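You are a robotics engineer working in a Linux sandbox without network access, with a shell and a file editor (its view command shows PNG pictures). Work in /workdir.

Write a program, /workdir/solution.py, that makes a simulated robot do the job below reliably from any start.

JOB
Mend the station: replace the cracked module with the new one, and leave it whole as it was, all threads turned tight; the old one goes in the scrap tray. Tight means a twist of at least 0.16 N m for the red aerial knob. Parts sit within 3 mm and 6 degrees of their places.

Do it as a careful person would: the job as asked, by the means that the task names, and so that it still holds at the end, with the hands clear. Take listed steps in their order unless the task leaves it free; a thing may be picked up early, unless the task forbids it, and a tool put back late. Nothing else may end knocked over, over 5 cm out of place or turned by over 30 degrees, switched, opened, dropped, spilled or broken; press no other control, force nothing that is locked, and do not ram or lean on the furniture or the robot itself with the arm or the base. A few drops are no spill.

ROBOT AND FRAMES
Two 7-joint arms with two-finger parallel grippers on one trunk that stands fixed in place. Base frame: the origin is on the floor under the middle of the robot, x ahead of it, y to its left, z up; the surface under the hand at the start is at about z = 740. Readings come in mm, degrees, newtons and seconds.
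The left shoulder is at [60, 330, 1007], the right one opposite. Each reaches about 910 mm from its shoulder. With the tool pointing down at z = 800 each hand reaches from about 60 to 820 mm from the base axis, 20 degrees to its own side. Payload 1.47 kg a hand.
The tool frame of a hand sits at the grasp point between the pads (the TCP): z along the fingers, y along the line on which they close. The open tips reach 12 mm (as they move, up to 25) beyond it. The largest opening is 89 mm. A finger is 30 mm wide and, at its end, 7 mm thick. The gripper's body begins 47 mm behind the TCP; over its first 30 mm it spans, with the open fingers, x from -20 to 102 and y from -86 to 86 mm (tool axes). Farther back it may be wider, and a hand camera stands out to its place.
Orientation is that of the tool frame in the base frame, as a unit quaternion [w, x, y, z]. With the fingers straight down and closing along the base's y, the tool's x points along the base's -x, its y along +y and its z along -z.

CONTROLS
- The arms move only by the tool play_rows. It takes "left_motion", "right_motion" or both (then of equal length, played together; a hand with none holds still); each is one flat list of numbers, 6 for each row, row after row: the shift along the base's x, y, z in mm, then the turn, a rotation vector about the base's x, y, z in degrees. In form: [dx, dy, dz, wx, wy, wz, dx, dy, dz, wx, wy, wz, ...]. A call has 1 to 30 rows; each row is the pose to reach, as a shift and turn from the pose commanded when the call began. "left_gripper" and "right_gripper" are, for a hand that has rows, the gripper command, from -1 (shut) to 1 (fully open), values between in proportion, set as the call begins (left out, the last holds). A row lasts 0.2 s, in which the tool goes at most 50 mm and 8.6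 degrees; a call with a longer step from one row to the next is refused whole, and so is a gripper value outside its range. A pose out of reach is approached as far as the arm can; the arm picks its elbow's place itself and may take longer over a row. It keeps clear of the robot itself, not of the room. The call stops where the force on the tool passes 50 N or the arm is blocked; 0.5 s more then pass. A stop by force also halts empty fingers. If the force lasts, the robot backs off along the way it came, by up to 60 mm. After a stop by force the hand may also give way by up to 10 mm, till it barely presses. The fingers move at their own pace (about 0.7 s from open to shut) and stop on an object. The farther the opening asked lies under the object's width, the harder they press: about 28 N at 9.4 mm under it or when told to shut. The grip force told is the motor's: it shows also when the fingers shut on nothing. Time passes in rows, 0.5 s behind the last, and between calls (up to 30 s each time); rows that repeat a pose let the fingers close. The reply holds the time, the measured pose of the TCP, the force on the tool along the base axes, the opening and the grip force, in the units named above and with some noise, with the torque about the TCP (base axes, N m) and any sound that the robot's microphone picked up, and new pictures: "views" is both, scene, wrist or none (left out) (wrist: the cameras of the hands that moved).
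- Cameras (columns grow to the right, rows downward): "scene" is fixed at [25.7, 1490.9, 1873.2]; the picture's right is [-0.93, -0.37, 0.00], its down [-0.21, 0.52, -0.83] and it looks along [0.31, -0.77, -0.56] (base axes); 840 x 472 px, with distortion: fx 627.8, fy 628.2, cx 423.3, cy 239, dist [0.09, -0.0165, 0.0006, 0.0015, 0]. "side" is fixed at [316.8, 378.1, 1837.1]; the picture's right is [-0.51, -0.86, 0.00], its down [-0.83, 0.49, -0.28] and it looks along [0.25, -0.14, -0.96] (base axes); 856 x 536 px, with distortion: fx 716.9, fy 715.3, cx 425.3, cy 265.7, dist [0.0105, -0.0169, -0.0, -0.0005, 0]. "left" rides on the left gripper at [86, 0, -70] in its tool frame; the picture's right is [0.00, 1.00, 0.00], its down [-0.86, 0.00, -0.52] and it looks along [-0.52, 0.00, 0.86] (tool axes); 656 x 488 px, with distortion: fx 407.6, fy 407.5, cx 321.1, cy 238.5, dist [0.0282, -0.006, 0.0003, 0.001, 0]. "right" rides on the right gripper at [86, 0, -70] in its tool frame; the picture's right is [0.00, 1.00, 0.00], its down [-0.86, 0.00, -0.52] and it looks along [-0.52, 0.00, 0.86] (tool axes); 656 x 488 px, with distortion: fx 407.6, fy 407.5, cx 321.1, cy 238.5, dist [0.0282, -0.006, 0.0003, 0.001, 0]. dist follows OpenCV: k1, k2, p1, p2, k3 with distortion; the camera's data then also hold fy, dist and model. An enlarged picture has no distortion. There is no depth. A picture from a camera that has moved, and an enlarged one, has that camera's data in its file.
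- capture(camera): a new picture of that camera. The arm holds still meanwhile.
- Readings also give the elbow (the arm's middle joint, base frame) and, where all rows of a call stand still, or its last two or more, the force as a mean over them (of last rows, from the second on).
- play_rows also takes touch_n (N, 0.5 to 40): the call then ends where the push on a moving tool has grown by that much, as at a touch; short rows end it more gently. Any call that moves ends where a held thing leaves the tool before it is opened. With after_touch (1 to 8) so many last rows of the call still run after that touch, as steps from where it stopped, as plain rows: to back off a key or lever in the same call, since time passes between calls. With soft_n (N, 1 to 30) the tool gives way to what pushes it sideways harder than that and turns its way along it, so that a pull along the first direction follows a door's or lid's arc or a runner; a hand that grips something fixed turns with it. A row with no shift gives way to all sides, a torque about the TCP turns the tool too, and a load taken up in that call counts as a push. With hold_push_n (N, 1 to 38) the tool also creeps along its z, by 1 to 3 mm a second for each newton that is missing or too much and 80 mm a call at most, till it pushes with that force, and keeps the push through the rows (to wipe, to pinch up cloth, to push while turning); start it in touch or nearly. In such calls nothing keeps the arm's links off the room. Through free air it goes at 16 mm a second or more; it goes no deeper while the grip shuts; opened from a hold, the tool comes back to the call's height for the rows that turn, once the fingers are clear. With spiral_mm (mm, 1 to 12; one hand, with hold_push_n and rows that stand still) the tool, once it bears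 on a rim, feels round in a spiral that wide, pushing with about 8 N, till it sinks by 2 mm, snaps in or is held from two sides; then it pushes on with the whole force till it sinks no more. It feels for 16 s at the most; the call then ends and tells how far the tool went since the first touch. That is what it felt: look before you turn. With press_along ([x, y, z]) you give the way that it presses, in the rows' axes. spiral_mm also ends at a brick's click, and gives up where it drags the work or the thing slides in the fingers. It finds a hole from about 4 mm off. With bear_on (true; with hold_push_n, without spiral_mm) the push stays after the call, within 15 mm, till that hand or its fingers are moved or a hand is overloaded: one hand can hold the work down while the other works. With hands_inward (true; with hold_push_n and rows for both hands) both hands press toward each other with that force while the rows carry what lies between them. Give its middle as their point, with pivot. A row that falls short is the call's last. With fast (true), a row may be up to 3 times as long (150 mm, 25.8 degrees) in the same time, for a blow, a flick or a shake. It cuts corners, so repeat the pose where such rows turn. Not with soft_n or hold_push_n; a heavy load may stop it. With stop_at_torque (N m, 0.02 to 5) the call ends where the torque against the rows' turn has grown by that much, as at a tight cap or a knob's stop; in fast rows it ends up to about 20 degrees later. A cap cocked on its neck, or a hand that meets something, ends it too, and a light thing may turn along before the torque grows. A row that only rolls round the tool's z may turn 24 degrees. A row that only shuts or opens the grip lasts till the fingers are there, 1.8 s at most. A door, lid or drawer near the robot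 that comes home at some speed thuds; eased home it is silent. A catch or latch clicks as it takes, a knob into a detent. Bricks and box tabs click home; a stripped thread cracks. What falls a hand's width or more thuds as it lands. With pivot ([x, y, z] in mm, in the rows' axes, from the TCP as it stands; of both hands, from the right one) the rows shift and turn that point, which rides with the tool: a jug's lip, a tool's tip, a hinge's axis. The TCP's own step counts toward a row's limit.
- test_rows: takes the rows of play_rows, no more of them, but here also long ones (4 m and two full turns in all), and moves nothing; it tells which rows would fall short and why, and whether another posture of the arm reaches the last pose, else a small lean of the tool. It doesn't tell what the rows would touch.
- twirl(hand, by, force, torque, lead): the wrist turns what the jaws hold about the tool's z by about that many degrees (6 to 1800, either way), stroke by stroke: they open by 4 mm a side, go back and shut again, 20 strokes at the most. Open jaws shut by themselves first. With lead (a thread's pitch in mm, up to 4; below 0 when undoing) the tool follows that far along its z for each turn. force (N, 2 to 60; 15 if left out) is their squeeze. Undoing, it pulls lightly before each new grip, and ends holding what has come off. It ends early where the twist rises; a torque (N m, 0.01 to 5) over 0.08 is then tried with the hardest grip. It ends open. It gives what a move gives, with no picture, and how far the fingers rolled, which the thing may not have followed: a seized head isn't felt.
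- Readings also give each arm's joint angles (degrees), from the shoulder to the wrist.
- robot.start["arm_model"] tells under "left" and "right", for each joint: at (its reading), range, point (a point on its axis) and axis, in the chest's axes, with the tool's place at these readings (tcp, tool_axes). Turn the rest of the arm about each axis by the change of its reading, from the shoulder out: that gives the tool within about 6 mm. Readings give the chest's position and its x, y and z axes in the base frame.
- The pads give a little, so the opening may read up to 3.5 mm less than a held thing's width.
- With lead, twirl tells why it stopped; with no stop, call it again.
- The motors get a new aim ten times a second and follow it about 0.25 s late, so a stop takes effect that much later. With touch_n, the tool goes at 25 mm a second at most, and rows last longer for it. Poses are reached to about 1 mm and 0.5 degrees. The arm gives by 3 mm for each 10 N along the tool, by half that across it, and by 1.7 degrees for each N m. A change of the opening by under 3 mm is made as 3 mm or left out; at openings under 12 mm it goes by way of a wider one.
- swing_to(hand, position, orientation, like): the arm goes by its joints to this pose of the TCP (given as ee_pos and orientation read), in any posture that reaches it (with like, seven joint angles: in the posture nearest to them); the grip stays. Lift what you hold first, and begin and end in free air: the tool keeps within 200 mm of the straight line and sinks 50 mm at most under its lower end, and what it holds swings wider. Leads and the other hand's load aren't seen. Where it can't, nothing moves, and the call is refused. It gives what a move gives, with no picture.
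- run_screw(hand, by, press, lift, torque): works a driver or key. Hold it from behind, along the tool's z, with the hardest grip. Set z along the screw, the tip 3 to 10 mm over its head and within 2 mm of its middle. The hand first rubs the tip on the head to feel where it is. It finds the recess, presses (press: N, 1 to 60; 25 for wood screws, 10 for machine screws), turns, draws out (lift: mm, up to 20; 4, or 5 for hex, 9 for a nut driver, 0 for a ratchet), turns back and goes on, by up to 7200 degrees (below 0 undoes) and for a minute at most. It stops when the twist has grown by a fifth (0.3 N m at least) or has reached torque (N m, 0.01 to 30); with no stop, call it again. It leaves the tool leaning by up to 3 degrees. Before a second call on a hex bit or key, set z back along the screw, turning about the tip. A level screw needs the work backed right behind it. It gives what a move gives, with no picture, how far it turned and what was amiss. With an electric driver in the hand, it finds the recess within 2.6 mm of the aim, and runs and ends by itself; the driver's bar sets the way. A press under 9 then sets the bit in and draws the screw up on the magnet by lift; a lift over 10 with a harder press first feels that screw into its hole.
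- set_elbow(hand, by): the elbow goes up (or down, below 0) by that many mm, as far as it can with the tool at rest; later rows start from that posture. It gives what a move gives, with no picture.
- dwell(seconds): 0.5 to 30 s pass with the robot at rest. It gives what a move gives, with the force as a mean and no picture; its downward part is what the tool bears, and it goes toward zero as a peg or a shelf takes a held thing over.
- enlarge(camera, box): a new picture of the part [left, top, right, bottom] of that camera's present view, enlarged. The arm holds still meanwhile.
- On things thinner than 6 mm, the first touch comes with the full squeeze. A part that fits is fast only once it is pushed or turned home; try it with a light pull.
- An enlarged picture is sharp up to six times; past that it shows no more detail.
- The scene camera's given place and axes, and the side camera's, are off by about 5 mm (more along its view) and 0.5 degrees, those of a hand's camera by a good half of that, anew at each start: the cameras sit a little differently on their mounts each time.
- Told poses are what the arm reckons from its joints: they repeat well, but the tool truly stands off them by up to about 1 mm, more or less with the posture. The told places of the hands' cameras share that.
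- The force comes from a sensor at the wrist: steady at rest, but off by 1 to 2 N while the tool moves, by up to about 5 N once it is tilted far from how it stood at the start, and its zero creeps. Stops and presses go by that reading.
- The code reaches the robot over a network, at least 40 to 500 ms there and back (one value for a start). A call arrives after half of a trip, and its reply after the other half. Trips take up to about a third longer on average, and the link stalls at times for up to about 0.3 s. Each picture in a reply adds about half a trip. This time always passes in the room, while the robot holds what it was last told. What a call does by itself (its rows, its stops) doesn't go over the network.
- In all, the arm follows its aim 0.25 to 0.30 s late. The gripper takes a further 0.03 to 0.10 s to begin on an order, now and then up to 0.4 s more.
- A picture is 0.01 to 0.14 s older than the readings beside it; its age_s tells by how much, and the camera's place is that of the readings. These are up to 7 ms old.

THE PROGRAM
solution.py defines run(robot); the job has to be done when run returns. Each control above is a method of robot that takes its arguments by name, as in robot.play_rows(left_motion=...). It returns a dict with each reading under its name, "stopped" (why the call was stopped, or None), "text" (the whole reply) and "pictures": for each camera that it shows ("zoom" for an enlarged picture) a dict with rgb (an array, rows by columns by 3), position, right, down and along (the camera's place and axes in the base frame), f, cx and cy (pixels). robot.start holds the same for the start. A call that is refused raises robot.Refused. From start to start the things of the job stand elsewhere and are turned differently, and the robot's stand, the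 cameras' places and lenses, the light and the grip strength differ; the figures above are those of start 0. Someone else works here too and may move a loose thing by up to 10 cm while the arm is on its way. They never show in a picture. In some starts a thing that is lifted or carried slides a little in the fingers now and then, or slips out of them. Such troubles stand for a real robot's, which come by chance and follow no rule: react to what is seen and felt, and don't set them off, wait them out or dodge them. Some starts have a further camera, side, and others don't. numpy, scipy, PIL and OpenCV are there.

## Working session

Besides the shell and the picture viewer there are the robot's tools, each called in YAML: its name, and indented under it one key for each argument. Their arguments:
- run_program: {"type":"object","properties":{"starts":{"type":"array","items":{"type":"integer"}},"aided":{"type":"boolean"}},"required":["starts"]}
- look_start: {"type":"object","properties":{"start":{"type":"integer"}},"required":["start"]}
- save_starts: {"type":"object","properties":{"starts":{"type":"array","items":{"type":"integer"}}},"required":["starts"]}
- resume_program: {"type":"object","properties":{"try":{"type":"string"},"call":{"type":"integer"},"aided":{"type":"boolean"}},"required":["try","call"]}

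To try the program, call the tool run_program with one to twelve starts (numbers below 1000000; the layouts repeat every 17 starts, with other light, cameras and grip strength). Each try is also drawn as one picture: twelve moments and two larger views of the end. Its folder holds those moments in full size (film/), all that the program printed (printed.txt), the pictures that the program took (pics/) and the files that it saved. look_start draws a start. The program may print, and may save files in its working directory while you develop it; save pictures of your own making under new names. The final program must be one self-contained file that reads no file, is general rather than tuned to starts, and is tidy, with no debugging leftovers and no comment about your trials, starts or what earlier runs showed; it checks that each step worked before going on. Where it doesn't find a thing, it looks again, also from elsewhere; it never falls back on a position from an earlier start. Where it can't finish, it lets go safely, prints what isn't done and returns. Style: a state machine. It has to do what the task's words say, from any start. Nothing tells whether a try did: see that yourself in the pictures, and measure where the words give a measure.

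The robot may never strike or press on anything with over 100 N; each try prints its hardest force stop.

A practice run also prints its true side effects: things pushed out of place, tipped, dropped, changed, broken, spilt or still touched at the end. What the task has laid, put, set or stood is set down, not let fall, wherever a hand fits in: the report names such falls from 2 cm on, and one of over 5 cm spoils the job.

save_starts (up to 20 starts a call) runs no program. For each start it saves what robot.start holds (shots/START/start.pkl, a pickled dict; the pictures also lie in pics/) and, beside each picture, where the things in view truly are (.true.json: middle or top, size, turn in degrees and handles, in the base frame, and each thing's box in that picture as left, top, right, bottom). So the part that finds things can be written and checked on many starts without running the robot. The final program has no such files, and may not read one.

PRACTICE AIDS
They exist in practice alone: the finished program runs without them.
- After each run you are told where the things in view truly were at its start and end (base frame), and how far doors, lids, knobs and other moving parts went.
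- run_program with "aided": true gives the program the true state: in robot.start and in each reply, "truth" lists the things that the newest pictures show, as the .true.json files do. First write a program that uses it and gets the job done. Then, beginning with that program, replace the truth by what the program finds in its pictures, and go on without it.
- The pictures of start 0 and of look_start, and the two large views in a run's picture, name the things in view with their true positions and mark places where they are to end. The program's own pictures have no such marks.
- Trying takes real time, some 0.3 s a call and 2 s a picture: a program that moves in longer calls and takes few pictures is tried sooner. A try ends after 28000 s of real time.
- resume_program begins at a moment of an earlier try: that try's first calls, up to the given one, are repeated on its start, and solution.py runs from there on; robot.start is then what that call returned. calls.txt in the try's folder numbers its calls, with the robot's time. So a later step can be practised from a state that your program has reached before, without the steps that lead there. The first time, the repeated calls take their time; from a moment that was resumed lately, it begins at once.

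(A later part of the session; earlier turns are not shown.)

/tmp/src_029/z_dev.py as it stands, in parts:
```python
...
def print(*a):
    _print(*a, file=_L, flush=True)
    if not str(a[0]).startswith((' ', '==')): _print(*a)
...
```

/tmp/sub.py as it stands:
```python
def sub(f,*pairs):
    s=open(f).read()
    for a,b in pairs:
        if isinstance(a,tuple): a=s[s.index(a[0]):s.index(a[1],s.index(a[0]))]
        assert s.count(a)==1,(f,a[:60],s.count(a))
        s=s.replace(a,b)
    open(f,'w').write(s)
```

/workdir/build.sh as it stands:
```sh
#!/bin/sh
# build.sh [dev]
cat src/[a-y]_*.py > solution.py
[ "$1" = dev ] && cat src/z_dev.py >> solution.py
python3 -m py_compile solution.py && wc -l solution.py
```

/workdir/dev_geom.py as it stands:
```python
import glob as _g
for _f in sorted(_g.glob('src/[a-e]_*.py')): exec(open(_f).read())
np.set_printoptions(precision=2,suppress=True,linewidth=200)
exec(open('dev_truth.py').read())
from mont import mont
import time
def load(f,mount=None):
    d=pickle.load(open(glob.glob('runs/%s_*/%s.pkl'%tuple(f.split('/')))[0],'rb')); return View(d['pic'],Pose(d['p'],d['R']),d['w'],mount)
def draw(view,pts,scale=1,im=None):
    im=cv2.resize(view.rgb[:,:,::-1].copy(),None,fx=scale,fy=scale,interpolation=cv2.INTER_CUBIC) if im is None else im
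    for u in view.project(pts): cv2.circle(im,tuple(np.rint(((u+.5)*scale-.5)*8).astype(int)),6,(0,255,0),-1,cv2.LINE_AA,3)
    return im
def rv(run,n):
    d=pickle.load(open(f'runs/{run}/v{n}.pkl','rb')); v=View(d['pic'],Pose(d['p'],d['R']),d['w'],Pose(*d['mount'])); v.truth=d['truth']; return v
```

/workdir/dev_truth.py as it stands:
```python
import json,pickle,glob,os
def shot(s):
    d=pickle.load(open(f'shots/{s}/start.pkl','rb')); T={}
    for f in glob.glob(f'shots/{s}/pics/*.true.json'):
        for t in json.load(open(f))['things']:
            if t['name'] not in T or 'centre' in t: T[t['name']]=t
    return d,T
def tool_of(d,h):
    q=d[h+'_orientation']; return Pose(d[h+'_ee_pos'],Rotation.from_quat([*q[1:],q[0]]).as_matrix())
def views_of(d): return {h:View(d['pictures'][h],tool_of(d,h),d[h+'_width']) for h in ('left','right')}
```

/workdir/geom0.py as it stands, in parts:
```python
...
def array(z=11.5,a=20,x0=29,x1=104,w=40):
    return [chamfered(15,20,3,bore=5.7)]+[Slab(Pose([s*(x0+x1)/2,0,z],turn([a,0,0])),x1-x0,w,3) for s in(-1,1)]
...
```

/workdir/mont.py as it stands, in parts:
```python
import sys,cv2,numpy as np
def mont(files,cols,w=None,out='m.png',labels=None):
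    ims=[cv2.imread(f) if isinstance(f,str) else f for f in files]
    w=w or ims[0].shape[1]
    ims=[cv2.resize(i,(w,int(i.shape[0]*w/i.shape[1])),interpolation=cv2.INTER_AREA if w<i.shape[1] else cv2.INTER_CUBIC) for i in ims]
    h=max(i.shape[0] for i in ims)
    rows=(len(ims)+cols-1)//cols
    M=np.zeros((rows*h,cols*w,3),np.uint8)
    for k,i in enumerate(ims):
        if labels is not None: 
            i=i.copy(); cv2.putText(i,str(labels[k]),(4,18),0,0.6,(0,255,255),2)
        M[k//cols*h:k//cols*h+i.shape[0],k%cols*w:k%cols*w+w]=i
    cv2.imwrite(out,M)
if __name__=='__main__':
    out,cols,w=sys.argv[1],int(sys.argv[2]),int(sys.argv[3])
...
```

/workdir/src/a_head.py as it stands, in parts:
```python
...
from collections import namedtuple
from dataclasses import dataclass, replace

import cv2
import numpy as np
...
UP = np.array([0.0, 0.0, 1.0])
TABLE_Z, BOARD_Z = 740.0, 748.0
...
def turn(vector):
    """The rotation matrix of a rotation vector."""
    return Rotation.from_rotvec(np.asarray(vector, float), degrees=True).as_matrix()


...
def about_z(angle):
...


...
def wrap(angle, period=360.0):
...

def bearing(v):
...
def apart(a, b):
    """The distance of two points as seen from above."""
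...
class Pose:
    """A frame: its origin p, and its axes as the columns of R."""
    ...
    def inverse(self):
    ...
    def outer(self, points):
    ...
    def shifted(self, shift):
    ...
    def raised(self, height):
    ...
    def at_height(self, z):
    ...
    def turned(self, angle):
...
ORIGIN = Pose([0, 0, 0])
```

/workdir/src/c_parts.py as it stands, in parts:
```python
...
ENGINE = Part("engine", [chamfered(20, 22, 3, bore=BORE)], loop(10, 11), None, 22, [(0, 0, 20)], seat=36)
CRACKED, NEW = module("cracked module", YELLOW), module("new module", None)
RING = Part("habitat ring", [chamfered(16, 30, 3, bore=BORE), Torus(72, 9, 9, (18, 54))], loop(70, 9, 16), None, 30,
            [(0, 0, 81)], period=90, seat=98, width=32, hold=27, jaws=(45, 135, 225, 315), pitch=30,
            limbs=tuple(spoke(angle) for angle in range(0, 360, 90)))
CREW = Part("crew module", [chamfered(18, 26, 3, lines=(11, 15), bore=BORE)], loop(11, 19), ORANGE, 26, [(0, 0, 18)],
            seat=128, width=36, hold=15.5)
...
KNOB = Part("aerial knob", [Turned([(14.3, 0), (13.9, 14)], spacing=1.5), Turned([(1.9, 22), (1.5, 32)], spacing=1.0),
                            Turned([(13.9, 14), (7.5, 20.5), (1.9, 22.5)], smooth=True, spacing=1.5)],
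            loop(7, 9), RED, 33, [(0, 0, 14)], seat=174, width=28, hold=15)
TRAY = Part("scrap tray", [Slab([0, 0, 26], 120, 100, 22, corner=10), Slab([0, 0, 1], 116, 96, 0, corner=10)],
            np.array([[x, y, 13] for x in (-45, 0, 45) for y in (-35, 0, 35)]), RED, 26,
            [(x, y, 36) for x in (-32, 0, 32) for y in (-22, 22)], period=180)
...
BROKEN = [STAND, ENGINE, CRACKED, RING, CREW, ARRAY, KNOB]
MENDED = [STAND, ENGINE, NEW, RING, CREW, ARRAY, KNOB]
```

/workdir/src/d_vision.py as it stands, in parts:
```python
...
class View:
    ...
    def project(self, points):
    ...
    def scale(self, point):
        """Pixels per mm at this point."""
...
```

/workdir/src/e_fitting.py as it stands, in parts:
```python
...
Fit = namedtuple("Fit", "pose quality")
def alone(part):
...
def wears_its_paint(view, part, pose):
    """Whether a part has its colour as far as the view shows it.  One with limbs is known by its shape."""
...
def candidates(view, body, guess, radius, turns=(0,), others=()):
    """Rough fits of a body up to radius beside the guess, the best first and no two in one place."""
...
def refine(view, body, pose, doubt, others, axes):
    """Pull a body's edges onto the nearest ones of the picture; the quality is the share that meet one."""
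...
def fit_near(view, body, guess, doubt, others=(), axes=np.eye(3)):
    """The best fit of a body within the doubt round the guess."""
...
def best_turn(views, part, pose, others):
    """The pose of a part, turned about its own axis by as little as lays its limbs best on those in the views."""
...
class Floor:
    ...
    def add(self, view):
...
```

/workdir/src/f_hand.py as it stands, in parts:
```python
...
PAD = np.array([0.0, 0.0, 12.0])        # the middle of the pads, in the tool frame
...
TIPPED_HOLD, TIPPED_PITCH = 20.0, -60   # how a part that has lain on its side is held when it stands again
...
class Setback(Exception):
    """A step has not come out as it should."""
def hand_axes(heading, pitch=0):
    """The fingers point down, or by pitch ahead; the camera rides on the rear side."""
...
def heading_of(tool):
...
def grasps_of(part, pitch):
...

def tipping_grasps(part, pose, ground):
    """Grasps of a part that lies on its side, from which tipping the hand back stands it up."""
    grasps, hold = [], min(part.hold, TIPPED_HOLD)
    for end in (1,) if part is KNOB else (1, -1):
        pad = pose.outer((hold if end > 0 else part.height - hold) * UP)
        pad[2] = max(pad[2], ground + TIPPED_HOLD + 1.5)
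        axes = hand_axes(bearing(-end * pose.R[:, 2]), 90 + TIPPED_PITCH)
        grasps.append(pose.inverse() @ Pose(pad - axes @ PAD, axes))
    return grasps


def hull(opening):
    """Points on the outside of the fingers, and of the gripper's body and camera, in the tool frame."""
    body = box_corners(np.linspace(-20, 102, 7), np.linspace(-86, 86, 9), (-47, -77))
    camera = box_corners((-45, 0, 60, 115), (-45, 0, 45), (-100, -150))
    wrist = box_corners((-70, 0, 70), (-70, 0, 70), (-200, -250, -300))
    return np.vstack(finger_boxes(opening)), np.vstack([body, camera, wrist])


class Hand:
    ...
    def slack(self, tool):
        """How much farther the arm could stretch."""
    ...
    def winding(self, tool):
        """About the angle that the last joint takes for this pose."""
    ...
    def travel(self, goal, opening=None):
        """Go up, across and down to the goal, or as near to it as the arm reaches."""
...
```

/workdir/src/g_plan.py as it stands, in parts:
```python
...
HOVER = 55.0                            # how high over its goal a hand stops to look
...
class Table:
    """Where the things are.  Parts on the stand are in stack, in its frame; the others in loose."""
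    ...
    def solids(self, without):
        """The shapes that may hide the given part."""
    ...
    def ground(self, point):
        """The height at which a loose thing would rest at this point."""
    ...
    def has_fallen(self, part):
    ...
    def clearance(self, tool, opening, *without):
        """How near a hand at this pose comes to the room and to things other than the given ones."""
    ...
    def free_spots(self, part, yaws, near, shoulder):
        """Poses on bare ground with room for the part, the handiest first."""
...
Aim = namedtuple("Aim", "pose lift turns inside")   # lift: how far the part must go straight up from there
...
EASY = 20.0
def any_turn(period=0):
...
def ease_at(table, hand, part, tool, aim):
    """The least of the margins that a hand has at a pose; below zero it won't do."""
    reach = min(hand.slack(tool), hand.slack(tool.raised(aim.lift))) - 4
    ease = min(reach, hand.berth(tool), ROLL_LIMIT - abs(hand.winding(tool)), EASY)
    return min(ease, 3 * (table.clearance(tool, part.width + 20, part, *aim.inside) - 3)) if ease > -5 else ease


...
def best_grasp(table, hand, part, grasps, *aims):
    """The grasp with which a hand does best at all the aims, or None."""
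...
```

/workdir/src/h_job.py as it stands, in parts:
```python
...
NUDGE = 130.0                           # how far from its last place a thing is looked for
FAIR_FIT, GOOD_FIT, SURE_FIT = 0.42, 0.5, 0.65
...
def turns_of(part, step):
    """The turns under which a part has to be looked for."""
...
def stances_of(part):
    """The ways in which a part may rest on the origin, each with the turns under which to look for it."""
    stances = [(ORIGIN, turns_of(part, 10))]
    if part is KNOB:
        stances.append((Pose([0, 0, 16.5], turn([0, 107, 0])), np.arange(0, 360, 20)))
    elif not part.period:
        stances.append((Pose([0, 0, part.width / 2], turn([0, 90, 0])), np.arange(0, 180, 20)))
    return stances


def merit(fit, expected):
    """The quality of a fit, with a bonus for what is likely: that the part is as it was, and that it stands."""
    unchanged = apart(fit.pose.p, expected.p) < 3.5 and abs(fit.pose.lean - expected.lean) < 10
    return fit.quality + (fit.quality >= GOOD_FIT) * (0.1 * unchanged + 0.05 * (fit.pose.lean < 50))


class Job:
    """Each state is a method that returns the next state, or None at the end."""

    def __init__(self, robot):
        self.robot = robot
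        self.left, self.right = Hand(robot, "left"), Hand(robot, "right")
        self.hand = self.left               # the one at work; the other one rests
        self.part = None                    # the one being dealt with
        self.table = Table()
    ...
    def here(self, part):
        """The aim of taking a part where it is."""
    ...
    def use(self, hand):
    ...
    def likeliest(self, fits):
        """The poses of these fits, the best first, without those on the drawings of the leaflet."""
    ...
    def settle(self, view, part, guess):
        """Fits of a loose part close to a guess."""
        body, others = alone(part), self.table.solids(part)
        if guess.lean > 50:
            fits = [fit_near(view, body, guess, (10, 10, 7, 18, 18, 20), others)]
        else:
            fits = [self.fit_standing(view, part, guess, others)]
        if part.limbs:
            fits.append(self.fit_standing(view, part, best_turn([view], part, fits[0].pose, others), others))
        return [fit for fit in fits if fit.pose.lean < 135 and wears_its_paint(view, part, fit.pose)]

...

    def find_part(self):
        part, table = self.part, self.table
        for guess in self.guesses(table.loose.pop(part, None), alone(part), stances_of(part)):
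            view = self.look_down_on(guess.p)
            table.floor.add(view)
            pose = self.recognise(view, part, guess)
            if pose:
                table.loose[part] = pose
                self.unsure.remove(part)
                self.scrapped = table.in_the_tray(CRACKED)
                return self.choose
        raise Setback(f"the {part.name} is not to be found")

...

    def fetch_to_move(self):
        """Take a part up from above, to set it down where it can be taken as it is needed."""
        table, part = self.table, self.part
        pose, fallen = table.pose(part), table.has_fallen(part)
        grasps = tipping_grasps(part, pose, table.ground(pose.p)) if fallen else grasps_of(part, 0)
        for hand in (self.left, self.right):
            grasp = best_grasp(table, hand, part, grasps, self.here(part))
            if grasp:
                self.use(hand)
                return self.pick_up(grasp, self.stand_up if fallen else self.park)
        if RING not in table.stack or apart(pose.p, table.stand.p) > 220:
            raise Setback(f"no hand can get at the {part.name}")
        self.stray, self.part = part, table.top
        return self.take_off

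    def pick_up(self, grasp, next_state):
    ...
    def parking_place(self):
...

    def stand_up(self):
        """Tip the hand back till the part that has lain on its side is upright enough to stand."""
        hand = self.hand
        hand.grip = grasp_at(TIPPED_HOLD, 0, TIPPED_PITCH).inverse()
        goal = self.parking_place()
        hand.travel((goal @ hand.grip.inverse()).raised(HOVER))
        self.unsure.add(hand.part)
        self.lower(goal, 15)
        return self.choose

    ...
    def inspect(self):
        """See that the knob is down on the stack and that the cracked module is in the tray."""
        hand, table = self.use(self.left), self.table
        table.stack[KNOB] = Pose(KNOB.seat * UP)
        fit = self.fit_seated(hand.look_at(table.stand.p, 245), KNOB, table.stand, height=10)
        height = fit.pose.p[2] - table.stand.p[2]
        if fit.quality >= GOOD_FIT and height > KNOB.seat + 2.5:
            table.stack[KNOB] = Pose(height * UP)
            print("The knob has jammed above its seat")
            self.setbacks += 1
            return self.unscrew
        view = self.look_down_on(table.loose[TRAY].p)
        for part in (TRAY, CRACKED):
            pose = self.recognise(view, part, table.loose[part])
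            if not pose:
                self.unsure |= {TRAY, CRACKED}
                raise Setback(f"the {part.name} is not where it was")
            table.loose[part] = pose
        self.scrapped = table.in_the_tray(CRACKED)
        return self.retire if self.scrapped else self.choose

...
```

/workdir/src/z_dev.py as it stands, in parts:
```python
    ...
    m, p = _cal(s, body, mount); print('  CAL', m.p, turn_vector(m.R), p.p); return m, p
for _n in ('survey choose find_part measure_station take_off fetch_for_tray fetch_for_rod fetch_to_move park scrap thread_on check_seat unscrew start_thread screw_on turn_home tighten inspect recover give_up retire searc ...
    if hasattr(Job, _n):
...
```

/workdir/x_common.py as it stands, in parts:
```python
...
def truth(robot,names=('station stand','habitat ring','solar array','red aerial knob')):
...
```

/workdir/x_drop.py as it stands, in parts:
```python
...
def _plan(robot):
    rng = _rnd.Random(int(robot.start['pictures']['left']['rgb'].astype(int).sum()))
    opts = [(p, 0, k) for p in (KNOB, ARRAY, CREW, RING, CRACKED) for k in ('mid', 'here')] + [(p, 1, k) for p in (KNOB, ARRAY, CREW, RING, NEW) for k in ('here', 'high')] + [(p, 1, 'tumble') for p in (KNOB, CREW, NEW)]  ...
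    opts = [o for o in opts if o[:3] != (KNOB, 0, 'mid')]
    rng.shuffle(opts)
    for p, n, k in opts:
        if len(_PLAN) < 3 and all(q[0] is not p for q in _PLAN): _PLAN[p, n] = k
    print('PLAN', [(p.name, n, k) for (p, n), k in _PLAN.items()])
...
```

```bash
cd /workdir; python3 - <<'E'
exec(open('/tmp/sub.py').read())
sub('src/h_job.py',
(('''    stances = [(ORIGIN, turns_of(part, 10))]''','''class Job:'''),
'''    stances = [(ORIGIN, turns_of(part, 10))]
    if part is KNOB:
        stances.append((Pose([0, 0, 19.3], turn([0, 123, 0])), np.arange(0, 360, 20)))
    if not part.period:
        stances.append((Pose([0, 0, part.width / 2], turn([0, 90, 0])), np.arange(0, 360 if part is KNOB else 180, 20)))
    return stances


def nearest_stance(part, pose):
    return min((stance for stance, _ in stances_of(part)), key=lambda stance: abs(stance.lean - pose.lean))


def merit(part, fit, expected):
    """The quality of a fit, weighed with what is likely: that the part is as it was, that it stands, or rests level."""
    unchanged = apart(fit.pose.p, expected.p) < 3.5 and abs(fit.pose.lean - expected.lean) < 10
    aslant = abs(fit.pose.lean - nearest_stance(part, fit.pose).lean) > 6
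    return fit.quality + (fit.quality >= GOOD_FIT) * (0.1 * unchanged + 0.05 * (fit.pose.lean < 6) - 0.08 * aslant)


'''),
(('''        body, others = alone(part), self.table.solids(part)
        if guess.lean > 50:''','''    def find_part(self):'''),
'''        others = self.table.solids(part)
        fits = [self.fit_resting(view, part, guess, others)]
        if part.limbs:
            fits.append(self.fit_resting(view, part, best_turn([view], part, fits[0].pose, others), others))
        return [fit for fit in fits if fit.pose.lean < 135 and wears_its_paint(view, part, fit.pose)]

    def fit_resting(self, view, part, guess, others):
        """The fit of a part that rests on level ground, unless the view clearly shows it aslant or on something."""
        stance = nearest_stance(part, guess)
        yaw, spin = (bearing(guess.R[:, 2]), 20) if stance.lean else (guess.yaw, 8 if part.period else 0)
        level = Pose(guess.p, about_z(yaw)).at_height(self.table.ground(guess.p)) @ stance
        pose, quality = fit_near(view, alone(part), level, (10, 10, 1.5, 0.3, 0.3, spin), others)
        free = fit_near(view, alone(part), guess, (10, 10, 7, 22, 22, spin), others)
        differs = abs(free.pose.lean - stance.lean) > 6 or abs(free.pose.p[2] - level.p[2]) > 5.5 or quality < GOOD_FIT
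        return free if differs and free.quality > quality + 0.04 else Fit(pose.at_height(level.p[2]), quality)

    def recognise(self, view, part, guess):
        """The pose of a loose part, if the view shows it at the guess or a little way off."""
        fits = [Fit(guess, 0.0), *self.settle(view, part, guess)]
        spot = Pose(guess.p, about_z(guess.yaw)).at_height(BOARD_Z - 3)
        for stance, turns in stances_of(part):
            if max(merit(part, fit, guess) for fit in fits) < SURE_FIT + 0.05:
                turns = wrap(turns, part.period or 360)
                rough = candidates(view, alone(part), spot @ stance, NUDGE, turns, self.table.solids(part))
                fits += [fit for pose in self.likeliest(rough)[:3] for fit in self.settle(view, part, pose)]
        best = max(fits, key=lambda fit: merit(part, fit, guess))
        return best.pose if merit(part, best, guess) >= GOOD_FIT else None

'''))
sub('src/g_plan.py',
('''    reach = min(hand.slack(tool), hand.slack(tool.raised(aim.lift))) - 4
''','''    reach = min(hand.slack(tool) - 4, hand.slack(tool.raised(aim.lift)) + 2)
'''))
E
cat > tlie.py <<'E'
import os; os.environ['OMP_NUM_THREADS']=os.environ['OPENBLAS_NUM_THREADS']='1'
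exec(open('dev_geom.py').read())
for f in ('f_hand','g_plan','h_job'): exec(open(f'src/{f}.py').read())
import re,sys
from multiprocessing import Pool
cv2.setNumThreads(1)
P={'aerial':KNOB,'crew':CREW,'new':NEW,'cracked':CRACKED}
TN={'stand': 'station stand', 'aerial knob': 'red aerial knob'}
def one(run):
    out=[];state=None;seen=set();j=Job.__new__(Job);j.table=T=Table()
    for n in range(1,9): T.floor.add(rv(run,n))
    for l in open(f'runs/{run}/log.txt'):
        if l.startswith('=='): state=l.split()[1]
        m=re.match(r'\s+fit v(\d+) ([a-z]+)1 .* l(\d+)$',l)
        if not m or m[2] not in P or int(m[3])<50 or not state.startswith(('fetch','find')) or (m[1],m[2]) in seen or len(seen)>9: continue
        seen.add((m[1],m[2])); part=P[m[2]]
        v=rv(run,int(m[1])); s=v.truth['station stand']['centre']; T.stand=Pose([*s[:2],748])
        T.stack={p:Pose(p.seat*UP,about_z(v.truth[TN.get(p.name,p.name)]['yaw'])) for p in BROKEN+[NEW] if p is not part and apart(v.truth.get(TN.get(p.name,p.name),{'centre':[0,0]})['centre'],s)<6}
        t=v.truth[TN.get(part.name,part.name)]; guess=Pose(np.array(t['centre'])+[20,-25,0]).at_height(744); t0=time.time()
        pose=j.recognise(v,part,guess)
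        if pose is None: out.append(f"{run} {m[1]} {m[2]} None z{v.camera.p[2]:.0f}"); continue
        c=pose.outer(part.height/2*UP); q=refine(v,alone(part),pose,np.zeros(6),T.solids(part),np.eye(3)).quality
        out.append(f"{run} {m[1]} {m[2]} {c-t['centre']} lean {pose.lean:.0f}/{t['tilt']} ax {bearing(pose.R[:,2]):.0f} q{q:.2f} t{time.time()-t0:.0f}")
    return out
if __name__=='__main__':
    runs=[d[5:] for p in sys.argv[1:] for d in sorted(glob.glob(f'runs/{p}*'))]
    with Pool(os.cpu_count()) as p: print('\n'.join(sum(p.map(one,runs,1),[])))
E
time python3 tlie.py 042
```

```text
042_start200 24 cracked [7.51 5.23 7.99] lean 90/90 ax 90 q0.62 t7
042_start200 26 cracked [-3.53 -3.12  1.38] lean 90/90 ax 90 q0.86 t14
042_start200 27 cracked None z844
042_start200 28 cracked None z790
042_start202 40 crew [0.5  0.36 0.01] lean 90/90 ax 100 q0.84 t9
042_start202 41 crew [1.22 0.39 0.01] lean 90/90 ax 99 q0.72 t10
042_start202 42 crew [1.06 0.22 0.06] lean 90/90 ax 99 q0.86 t12
042_start202 43 crew [ 0.28  0.9  -0.  ] lean 0/180 ax -78 q0.79 t5
042_start202 44 crew [ 0.17  0.84 -0.  ] lean 0/180 ax -29 q0.77 t5
042_start202 45 crew [ 0.31  0.71 -0.  ] lean 0/180 ax 4 q0.52 t4
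042_start203 33 new [-0.35 -1.12 -0.  ] lean 0/180 ax 120 q0.47 t7
042_start203 34 new [ 0.16 -1.03 -0.  ] lean 0/180 ax -101 q0.70 t9
042_start203 35 new [ 0.01 -1.35 -0.  ] lean 0/180 ax 98 q0.26 t7
042_start203 44 crew [-0.39 -1.21 -0.  ] lean 0/180 ax -134 q0.56 t4
042_start203 45 crew [ 0.29 -1.34 -0.  ] lean 0/180 ax -120 q0.57 t4
042_start203 46 crew [-0.38 -0.94 -0.  ] lean 0/180 ax -44 q0.38 t3
042_start204 47 aerial [ 0.68  1.14 -0.64] lean 123/122 ax 17 q0.55 t5
042_start204 49 aerial [ 0.96  0.75 -0.68] lean 123/122 ax 17 q0.80 t5
042_start204 50 aerial [ 0.57  1.71 -0.64] lean 123/122 ax 18 q0.47 t8
042_start204 57 aerial [1.59 0.42 0.39] lean 123/123 ax 19 q0.52 t4
042_start204 58 aerial [1.87 0.76 0.38] lean 123/123 ax 19 q0.57 t9
042_start204 59 aerial [0.65 0.94 0.38] lean 123/123 ax 20 q0.57 t4
042_start204 60 aerial [1.52 0.88 0.39] lean 123/123 ax 19 q0.60 t4
042_start204 61 aerial [0.53 1.61 0.39] lean 123/123 ax 19 q0.60 t5
042_start204 62 aerial [1.29 1.54 0.34] lean 123/123 ax 20 q0.52 t5
042_start204 63 aerial [0.63 1.04 0.4 ] lean 123/123 ax 19 q0.55 t5
042_start205 24 cracked [-0.81 -0.43 -0.09] lean 90/90 ax 66 q0.71 t16
042_start205 25 cracked [-0.7  -0.12 -0.04] lean 90/90 ax 67 q0.82 t13
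042_start205 26 cracked [-0.12 -0.24  0.01] lean 90/90 ax 67 q0.72 t13
042_start205 27 cracked [-0.34 -0.42 -0.  ] lean 90/90 ax 67 q0.83 t16
042_start205 28 cracked [-0.2  -0.21 -0.  ] lean 90/90 ax 67 q0.84 t14
042_start205 29 cracked [-0.89  0.19  0.02] lean 90/90 ax 66 q0.81 t12
042_start205 30 cracked [-0.35 -0.21 -0.05] lean 90/90 ax 66 q0.25 t20
042_start205 31 cracked [-0.49 -0.28 -0.05] lean 90/90 ax 66 q0.21 t24
042_start205 32 cracked [-0.17 -0.55 -0.  ] lean 0/180 ax 140 q0.59 t18
042_start205 33 cracked [-0.28 -0.9  -0.  ] lean 0/180 ax 104 q0.71 t10
042_start206 29 new [-2.38 -0.37 -0.  ] lean 0/180 ax 178 q0.41 t9
042_start206 30 new [-2.39 -0.43 -0.  ] lean 0/180 ax 170 q0.46 t7
042_start206 31 new None z779
042_start207 29 new [-1.06 -1.13  0.01] lean 90/90 ax 124 q0.69 t12
042_start207 30 new [-3.65  3.25  5.15] lean 90/90 ax 124 q0.85 t21
042_start207 31 new [ 2.81 -6.32  0.14] lean 90/90 ax 123 q0.13 t20
042_start208 30 new [-1.08  0.89 -0.01] lean 90/90 ax 1 q0.87 t18
042_start208 31 new [-1.35  0.75 -0.  ] lean 90/90 ax 1 q0.43 t34
042_start208 32 new [-0.96  0.61 -0.09] lean 90/90 ax 1 q0.50 t37
042_start208 33 new [-1.22  1.26 -0.  ] lean 0/180 ax -132 q0.72 t6
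042_start208 34 new [-1.19  1.26 -0.  ] lean 0/180 ax 67 q0.30 t7
042_start208 35 new [-1.15  1.25 -0.  ] lean 0/180 ax 101 q0.20 t6
042_start209 47 crew [-0.56 -0.39 -0.  ] lean 0/180 ax -101 q0.65 t3
042_start209 48 crew [-0.78 -1.03 -0.  ] lean 0/180 ax -180 q0.72 t3
042_start209 49 crew [-0.64 -1.58 -0.  ] lean 0/180 ax 101 q0.44 t3
042_start210 47 aerial [0.01 2.3  0.34] lean 123/123 ax 121 q0.34 t6
042_start210 48 aerial [ 1.02 -0.34 -0.18] lean 123/123 ax 121 q0.70 t9
042_start210 49 aerial [  6.83 -15.27   2.33] lean 112/123 ax -71 q0.64 t24
real	5m33.485s
user	9m39.329s
sys	0m29.664s
```

```bash
cd /workdir; cat > /tmp/a.py <<'E'
exec(open('dev_geom.py').read())
def crop(run,n,name,h=70):
    v=rv(run,n); c=np.array(v.truth[name]['centre'],float); u=v.project(c[None])[0].astype(int); s=int(v.scale(c)*42)
    im=cv2.copyMakeBorder(v.rgb[:,:,::-1],200,200,200,200,0)[u[1]+200-s:u[1]+200+s,u[0]+200-s:u[0]+200+s]
    im=cv2.resize(im,(330,330),interpolation=cv2.INTER_CUBIC); cv2.putText(im,f"{name[:5]} tilt {v.truth[name]['tilt']}",(5,20),0,0.6,(0,0,255),2); return im
import re
def firstview(run,word):
    st=False
    for l in open(f'runs/{run}/log.txt'):
        if l.startswith('== fetch_for_rod '+word): st=True
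        m=re.match(r'\s+view (\d+)',l)
        if st and m: return int(m[1])
a=[crop('042_start203',firstview('042_start203','new'),'new module'),crop('042_start203',34,'new module'),crop('042_start208',31,'new module'),crop('042_start205',30,'cracked module')]
b=[crop('042_start203',firstview('042_start203','crew'),'crew module'),crop('042_start203',45,'crew module'),crop('042_start202',41,'crew module'),crop('042_start210',49,'red aerial knob')]
cv2.imwrite('v/flip.png',np.vstack([np.hstack(a),np.hstack(b)]))
E
python3 /tmp/a.py
```

```text
(no output)
```

View /workdir/v/flip.png

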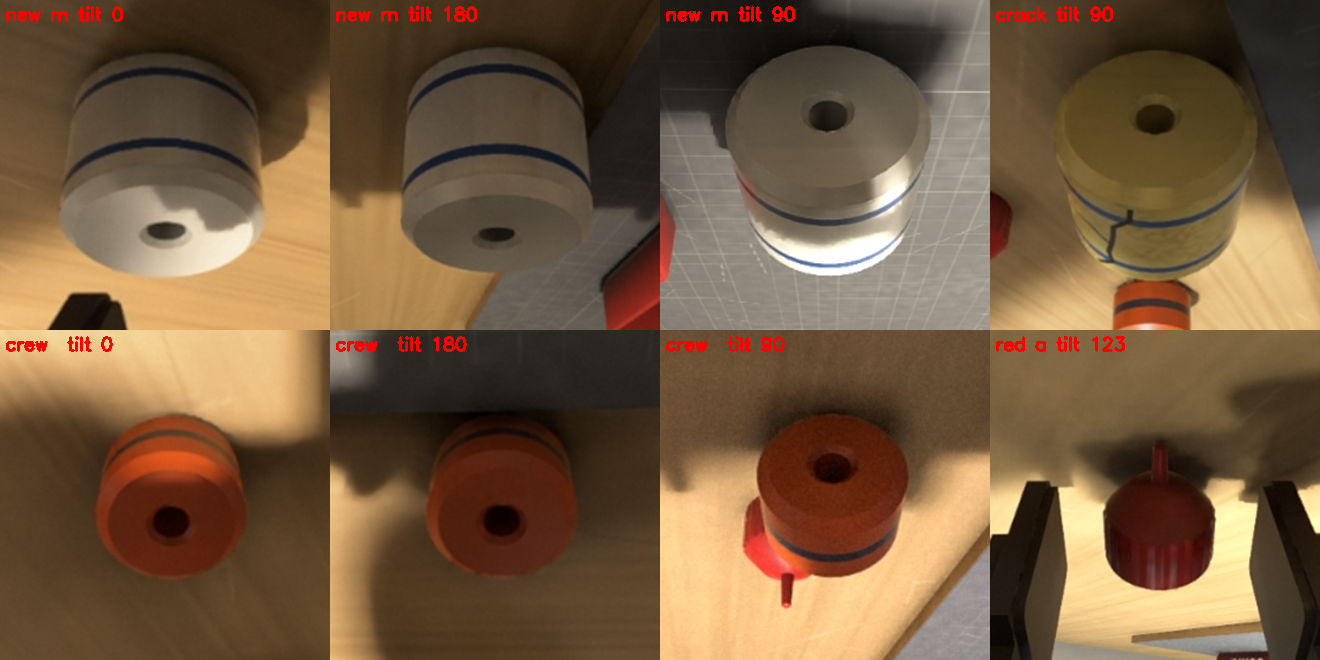

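```bash
cd /workdir; cat > tgr.py <<'E'
import os; os.environ['OMP_NUM_THREADS']=os.environ['OPENBLAS_NUM_THREADS']='1'
exec(open('dev_geom.py').read())
for f in ('f_hand','g_plan','h_job'): exec(open(f'src/{f}.py').read())
import collections
class R: start=pickle.load(open('shots/0/start.pkl','rb'))
rng=np.random.default_rng(0)
for run in ('042_start204','042_start205','042_start211'):
    j=Job(R); T=j.table
    for n in range(1,9): T.floor.add(rv(run,n))
    tr=rv(run,8).truth; T.stand=Pose([*tr['station stand']['centre'][:2],748]); T.loose[TRAY]=Pose([*tr['scrap tray']['centre'][:2],748],about_z(tr['scrap tray']['yaw']))
    for part,k in ((KNOB,1),(KNOB,2),(CREW,1),(NEW,1)):
        T.stack={p:Pose(p.seat*UP,about_z(tr['station stand']['yaw'])) for p in MENDED[:MENDED.index(part)]}
        C=collections.Counter(); bad=[]
        for i in range(40):
            p=np.array([rng.uniform(280,560),rng.uniform(-50,480),0])
            if apart(p,T.stand.p)<85 or apart(p,T.loose[TRAY].p)<100: continue
            a=rng.uniform(-180,180); pose=Pose(p,about_z(a)).at_height(T.ground(p))@stances_of(part)[k][0]; T.loose[part]=pose
            g=tipping_grasps(part,pose,T.floor) if 'floor' in tipping_grasps.__code__.co_varnames else tipping_grasps(part,pose,T.ground(p))
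            ok=[bool(best_grasp(T,h,part,g,j.here(part))) for h in (j.left,j.right)]
            C['L' if ok[0] else 'R' if ok[1] else 'none']+=1
            if not any(ok):
                t=pose@g[0]; h=j.left
                bad.append(f"({p[0]:.0f},{p[1]:.0f}) h{heading_of(t):.0f} w{h.winding(t):.0f} s{h.slack(t.raised(55)):.0f} c{T.clearance(t,part.width+20,part):.0f}")
        del T.loose[part]
        print(run,part.name,k,dict(C),'; '.join(bad[:6]))
E
python3 tgr.py
```

```text
042_start204 aerial knob 1 {'L': 16, 'none': 21} (450,337) h-164 w12 s180 c-60; (542,382) h1 w172 s372 c18; (484,43) h-49 w158 s339 c22; (432,109) h-208 w2 s135 c-1; (461,276) h-222 w-28 s182 c-67; (462,315) h-220 w-31 s189 c-80
042_start204 aerial knob 2 {'none': 20, 'L': 14} (299,396) h24 w-174 s609 c22; (376,178) h-12 w-159 s503 c22; (437,87) h87 w-50 s181 c-1; (529,70) h45 w-91 s208 c-6; (361,261) h-161 w24 s273 c-25; (507,247) h-256 w-54 s186 c-45
042_start204 crew module 1 {'L': 26, 'none': 13} (506,209) h-4 w-163 s394 c26; (514,152) h-243 w-35 s109 c-4; (558,364) h-185 w-8 s66 c-66; (477,385) h-7 w158 s434 c30; (516,175) h-7 w-163 s375 c30; (522,322) h-254 w-60 s196 c-69
042_start204 new module 1 {'L': 32, 'none': 3} (529,285) h-232 w-38 s129 c-11; (429,396) h-185 w-12 s189 c2; (542,155) h59 w-85 s216 c-3
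042_start205 aerial knob 1 {'L': 17, 'none': 21, 'R': 1} (422,382) h78 w-88 s379 c-1; (381,256) h-170 w18 s246 c-72; (436,155) h-135 w56 s235 c-1; (433,275) h-140 w38 s230 c-1; (387,250) h-5 w-166 s518 c22; (400,397) h29 w-151 s501 c22
042_start205 aerial knob 2 {'none': 19, 'R': 2, 'L': 13} (486,372) h-148 w22 s149 c-3; (478,118) h-40 w161 s386 c-22; (469,298) h-113 w58 s241 c-26; (444,11) h-119 w85 s229 c-24; (455,150) h-105 w81 s288 c-73; (467,178) h49 w-91 s315 c-11
042_start205 crew module 1 {'L': 26, 'none': 7, 'R': 2} (548,330) h-32 w135 s347 c-11; (391,369) h-193 w-15 s237 c-33; (438,292) h72 w-81 s346 c-1; (517,22) h-91 w107 s236 c-39; (412,123) h-96 w94 s352 c-1; (497,54) h-254 w-35 s80 c2
042_start205 new module 1 {'L': 31, 'none': 2, 'R': 1} (478,189) h-71 w107 s352 c-4; (439,138) h-196 w9 s138 c2
042_start211 aerial knob 1 {'L': 30, 'none': 9, 'R': 1} (403,298) h5 w-164 s509 c22; (302,6) h-52 w-178 s452 c22; (543,283) h81 w-78 s225 c-1; (376,297) h-23 w152 s531 c22; (472,145) h-32 w168 s404 c22; (460,133) h-158 w40 s163 c-7
042_start211 aerial knob 2 {'L': 25, 'none': 14, 'R': 1} (354,449) h40 w-150 s532 c22; (524,136) h-24 w178 s356 c22; (540,374) h-217 w-36 s117 c-1; (355,64) h-55 w160 s458 c22; (521,198) h-239 w-36 s121 c-45; (546,115) h-88 w100 s239 c-1
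042_start211 crew module 1 {'none': 5, 'L': 35} (551,131) h-63 w124 s290 c-1; (533,376) h-244 w-58 s175 c-1; (464,232) h-210 w-13 s153 c-5; (499,-46) h-138 w71 s108 c-19; (478,59) h-26 w-170 s360 c22
042_start211 new module 1 {'L': 39, 'R': 1} 
```

```bash
cd /workdir; python3 - <<'E'
exec(open('/tmp/sub.py').read())
sub('src/a_head.py',('''from dataclasses import dataclass, replace
''','''from dataclasses import dataclass, replace
from itertools import product
'''))
sub('src/f_hand.py',
(('def tipping_grasps','def hull('),
'''def lying_grasps(part, pose, ground, pitch):
    """Grasps of a part that lies on its side.  With the hand pitched along it, tipping the hand back stands it up."""
    grasps, hold = [], min(part.hold, TIPPED_HOLD)
    for end in (1,) if part is KNOB and pitch else (1, -1):
        pad = pose.outer((hold if end > 0 else part.height - hold) * UP)
        pad[2] = max(pad[2], ground + 14.5 + pitch / 4.3)
        axes = hand_axes(bearing(-end * pose.R[:, 2]), pitch)
        grasps.append(pose.inverse() @ Pose(pad - axes @ PAD, axes))
    return grasps


'''))
sub('src/h_job.py',
(('''    def fetch_to_move(self):''','''        if RING not in table.stack or apart'''),
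'''    def fetch_to_move(self):
        """Take a part up as best a hand can, to set it down where it can be taken as it is needed."""
        table, part = self.table, self.part
        pose, ways = table.pose(part), [(grasps_of(part, 0), self.park)]
        if table.has_fallen(part):
            ways = [(lying_grasps(part, pose, table.ground(pose.p), pitch), next_state)
                    for pitch, next_state in ((90 + TIPPED_PITCH, self.stand_up), (0, self.lay_down))]
        for higher, (grasps, next_state), hand in product((0, 7), ways, (self.left, self.right)):
            grasp = best_grasp(table, hand, part, [low.shifted(higher * pose.R[2]) for low in grasps], self.here(part))
            if grasp:
                self.use(hand)
                return self.pick_up(grasp, next_state)
'''),
('''    def stand_up(self):
''','''    def lay_down(self):
        """Lay a fallen part down again, where and as the hand can tip it up."""
        hand, table, part = self.hand, self.table, self.part
        lying = Pose(nearest_stance(part, hand.load).p, hand.load.R)
        for spot, angle in product(table.free_spots(part, [0], table.stand.p, hand.shoulder), any_turn(30)):
            there = Aim(spot.turned(angle) @ lying, HOVER, [0], ())
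            grasps = hand.grip.inverse(), lying_grasps(part, there.pose, spot.p[2], 90 + TIPPED_PITCH)[0]
            if all(ease_at(table, hand, part, there.pose @ grasp, there) >= EASY for grasp in grasps):
                return self.set_down_blind(there.pose)
        raise Setback(f"there is no room to lay the {part.name} down")

    def stand_up(self):
'''),
('''        goal = self.parking_place()
        hand.travel((goal @ hand.grip.inverse()).raised(HOVER))
        self.unsure.add(hand.part)
''','''        return self.set_down_blind(self.parking_place())

    def set_down_blind(self, goal):
        hand = self.hand
        hand.travel((goal @ hand.grip.inverse()).raised(HOVER))
        self.unsure.add(hand.part)
'''))
sub('src/z_dev.py',('search_rod stand_up','search_rod stand_up lay_down'))
s=open('tgr.py').read()
s=s.replace('''            g=tipping_grasps(part,pose,T.floor) if 'floor' in tipping_grasps.__code__.co_varnames else tipping_grasps(part,pose,T.ground(p))
            ok=[bool(best_grasp(T,h,part,g,j.here(part))) for h in (j.left,j.right)]
            C['L' if ok[0] else 'R' if ok[1] else 'none']+=1
''','''            g=lying_grasps(part,pose,T.ground(p),0); j.part=part; j.use=lambda h:setattr(j,'hand',h); j.take_off=lambda:0
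            def pu(grasp,ns):
                if ns==j.lay_down:
                    h=j.hand; h.part,h.grip,h.pose=part,grasp.inverse(),pose@grasp; j.set_down_blind=lambda g:'laid'; del T.loose[part]; t0=time.time(); r=ns(); T.loose[part]=pose; return r+h.side[0]+str(int(time.time()-t0))
                return ns.__name__+j.hand.side[0]
            j.pick_up=pu
            try: r=j.fetch_to_move() or 'stray'
            except Setback as e: r=str(e)[:14]
            C[r]+=1; ok=[not r.startswith(('no','there'))]
''')
open('tgr.py','w').write(s)
E
python3 tgr.py
```

```text
Traceback (most recent call last):
  File "/workdir/tgr.py", line 26, in <module>
    C[r]+=1; ok=[not r.startswith(('no','there'))]
                     ^^^^^^^^^^^^
AttributeError: 'function' object has no attribute 'startswith'
```

```bash
cd /workdir; sed -i "s/r=j.fetch_to_move() or 'stray'/r=j.fetch_to_move(); r=r if isinstance(r,str) else 'stray'/" tgr.py; python3 tgr.py
```

```text
042_start204 aerial knob 1 {'stand_upl': 16, 'stray': 9, 'laidl0': 11, 'laidr0': 1} 
042_start204 aerial knob 2 {'laidl0': 13, 'stray': 6, 'stand_upl': 15} 
042_start204 crew module 1 {'stand_upl': 26, 'stray': 9, 'laidr0': 1, 'laidl0': 3} 
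042_start204 new module 1 {'stand_upl': 32, 'laidl0': 3} 
042_start205 aerial knob 1 {'stand_upl': 18, 'laidl0': 8, 'stray': 12, 'stand_upr': 1} 
042_start205 aerial knob 2 {'stray': 9, 'stand_upr': 2, 'stand_upl': 14, 'laidl0': 8, 'no hand can ge': 1} (546,-34) h24 w-118 s121 c-3
042_start205 crew module 1 {'stand_upl': 26, 'stray': 4, 'laidl0': 3, 'stand_upr': 2} 
042_start205 new module 1 {'stand_upl': 31, 'laidl0': 2, 'stand_upr': 1} 
042_start211 aerial knob 1 {'stand_upl': 31, 'laidl0': 6, 'laidr0': 2, 'stand_upr': 1} 
042_start211 aerial knob 2 {'stand_upl': 27, 'laidl0': 11, 'stand_upr': 1, 'laidr0': 1} 
042_start211 crew module 1 {'laidl0': 5, 'stand_upl': 35} 
042_start211 new module 1 {'stand_upl': 39, 'stand_upr': 1} 
```

```bash
cd /workdir; python3 - <<'E'
exec(open('/tmp/sub.py').read())
sub('x_drop.py',('''    rng.shuffle(opts)
''','''    rng.shuffle(opts); opts = [rng.choice([(KNOB, 1, 'here'), (KNOB, 1, 'high'), (KNOB, 1, 'tumble'), (KNOB, 1, 'tumble'), (KNOB, 0, 'here'), (KNOB, 0, 'away')])] + opts
'''),('len(_PLAN) < 3','len(_PLAN) < 2'))
E
./build.sh dev; cat x_drop.py >> solution.py; python3 -m py_compile solution.py; awk 'length>120' src/[a-h]*.py
```

```text
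1831 solution.py
```

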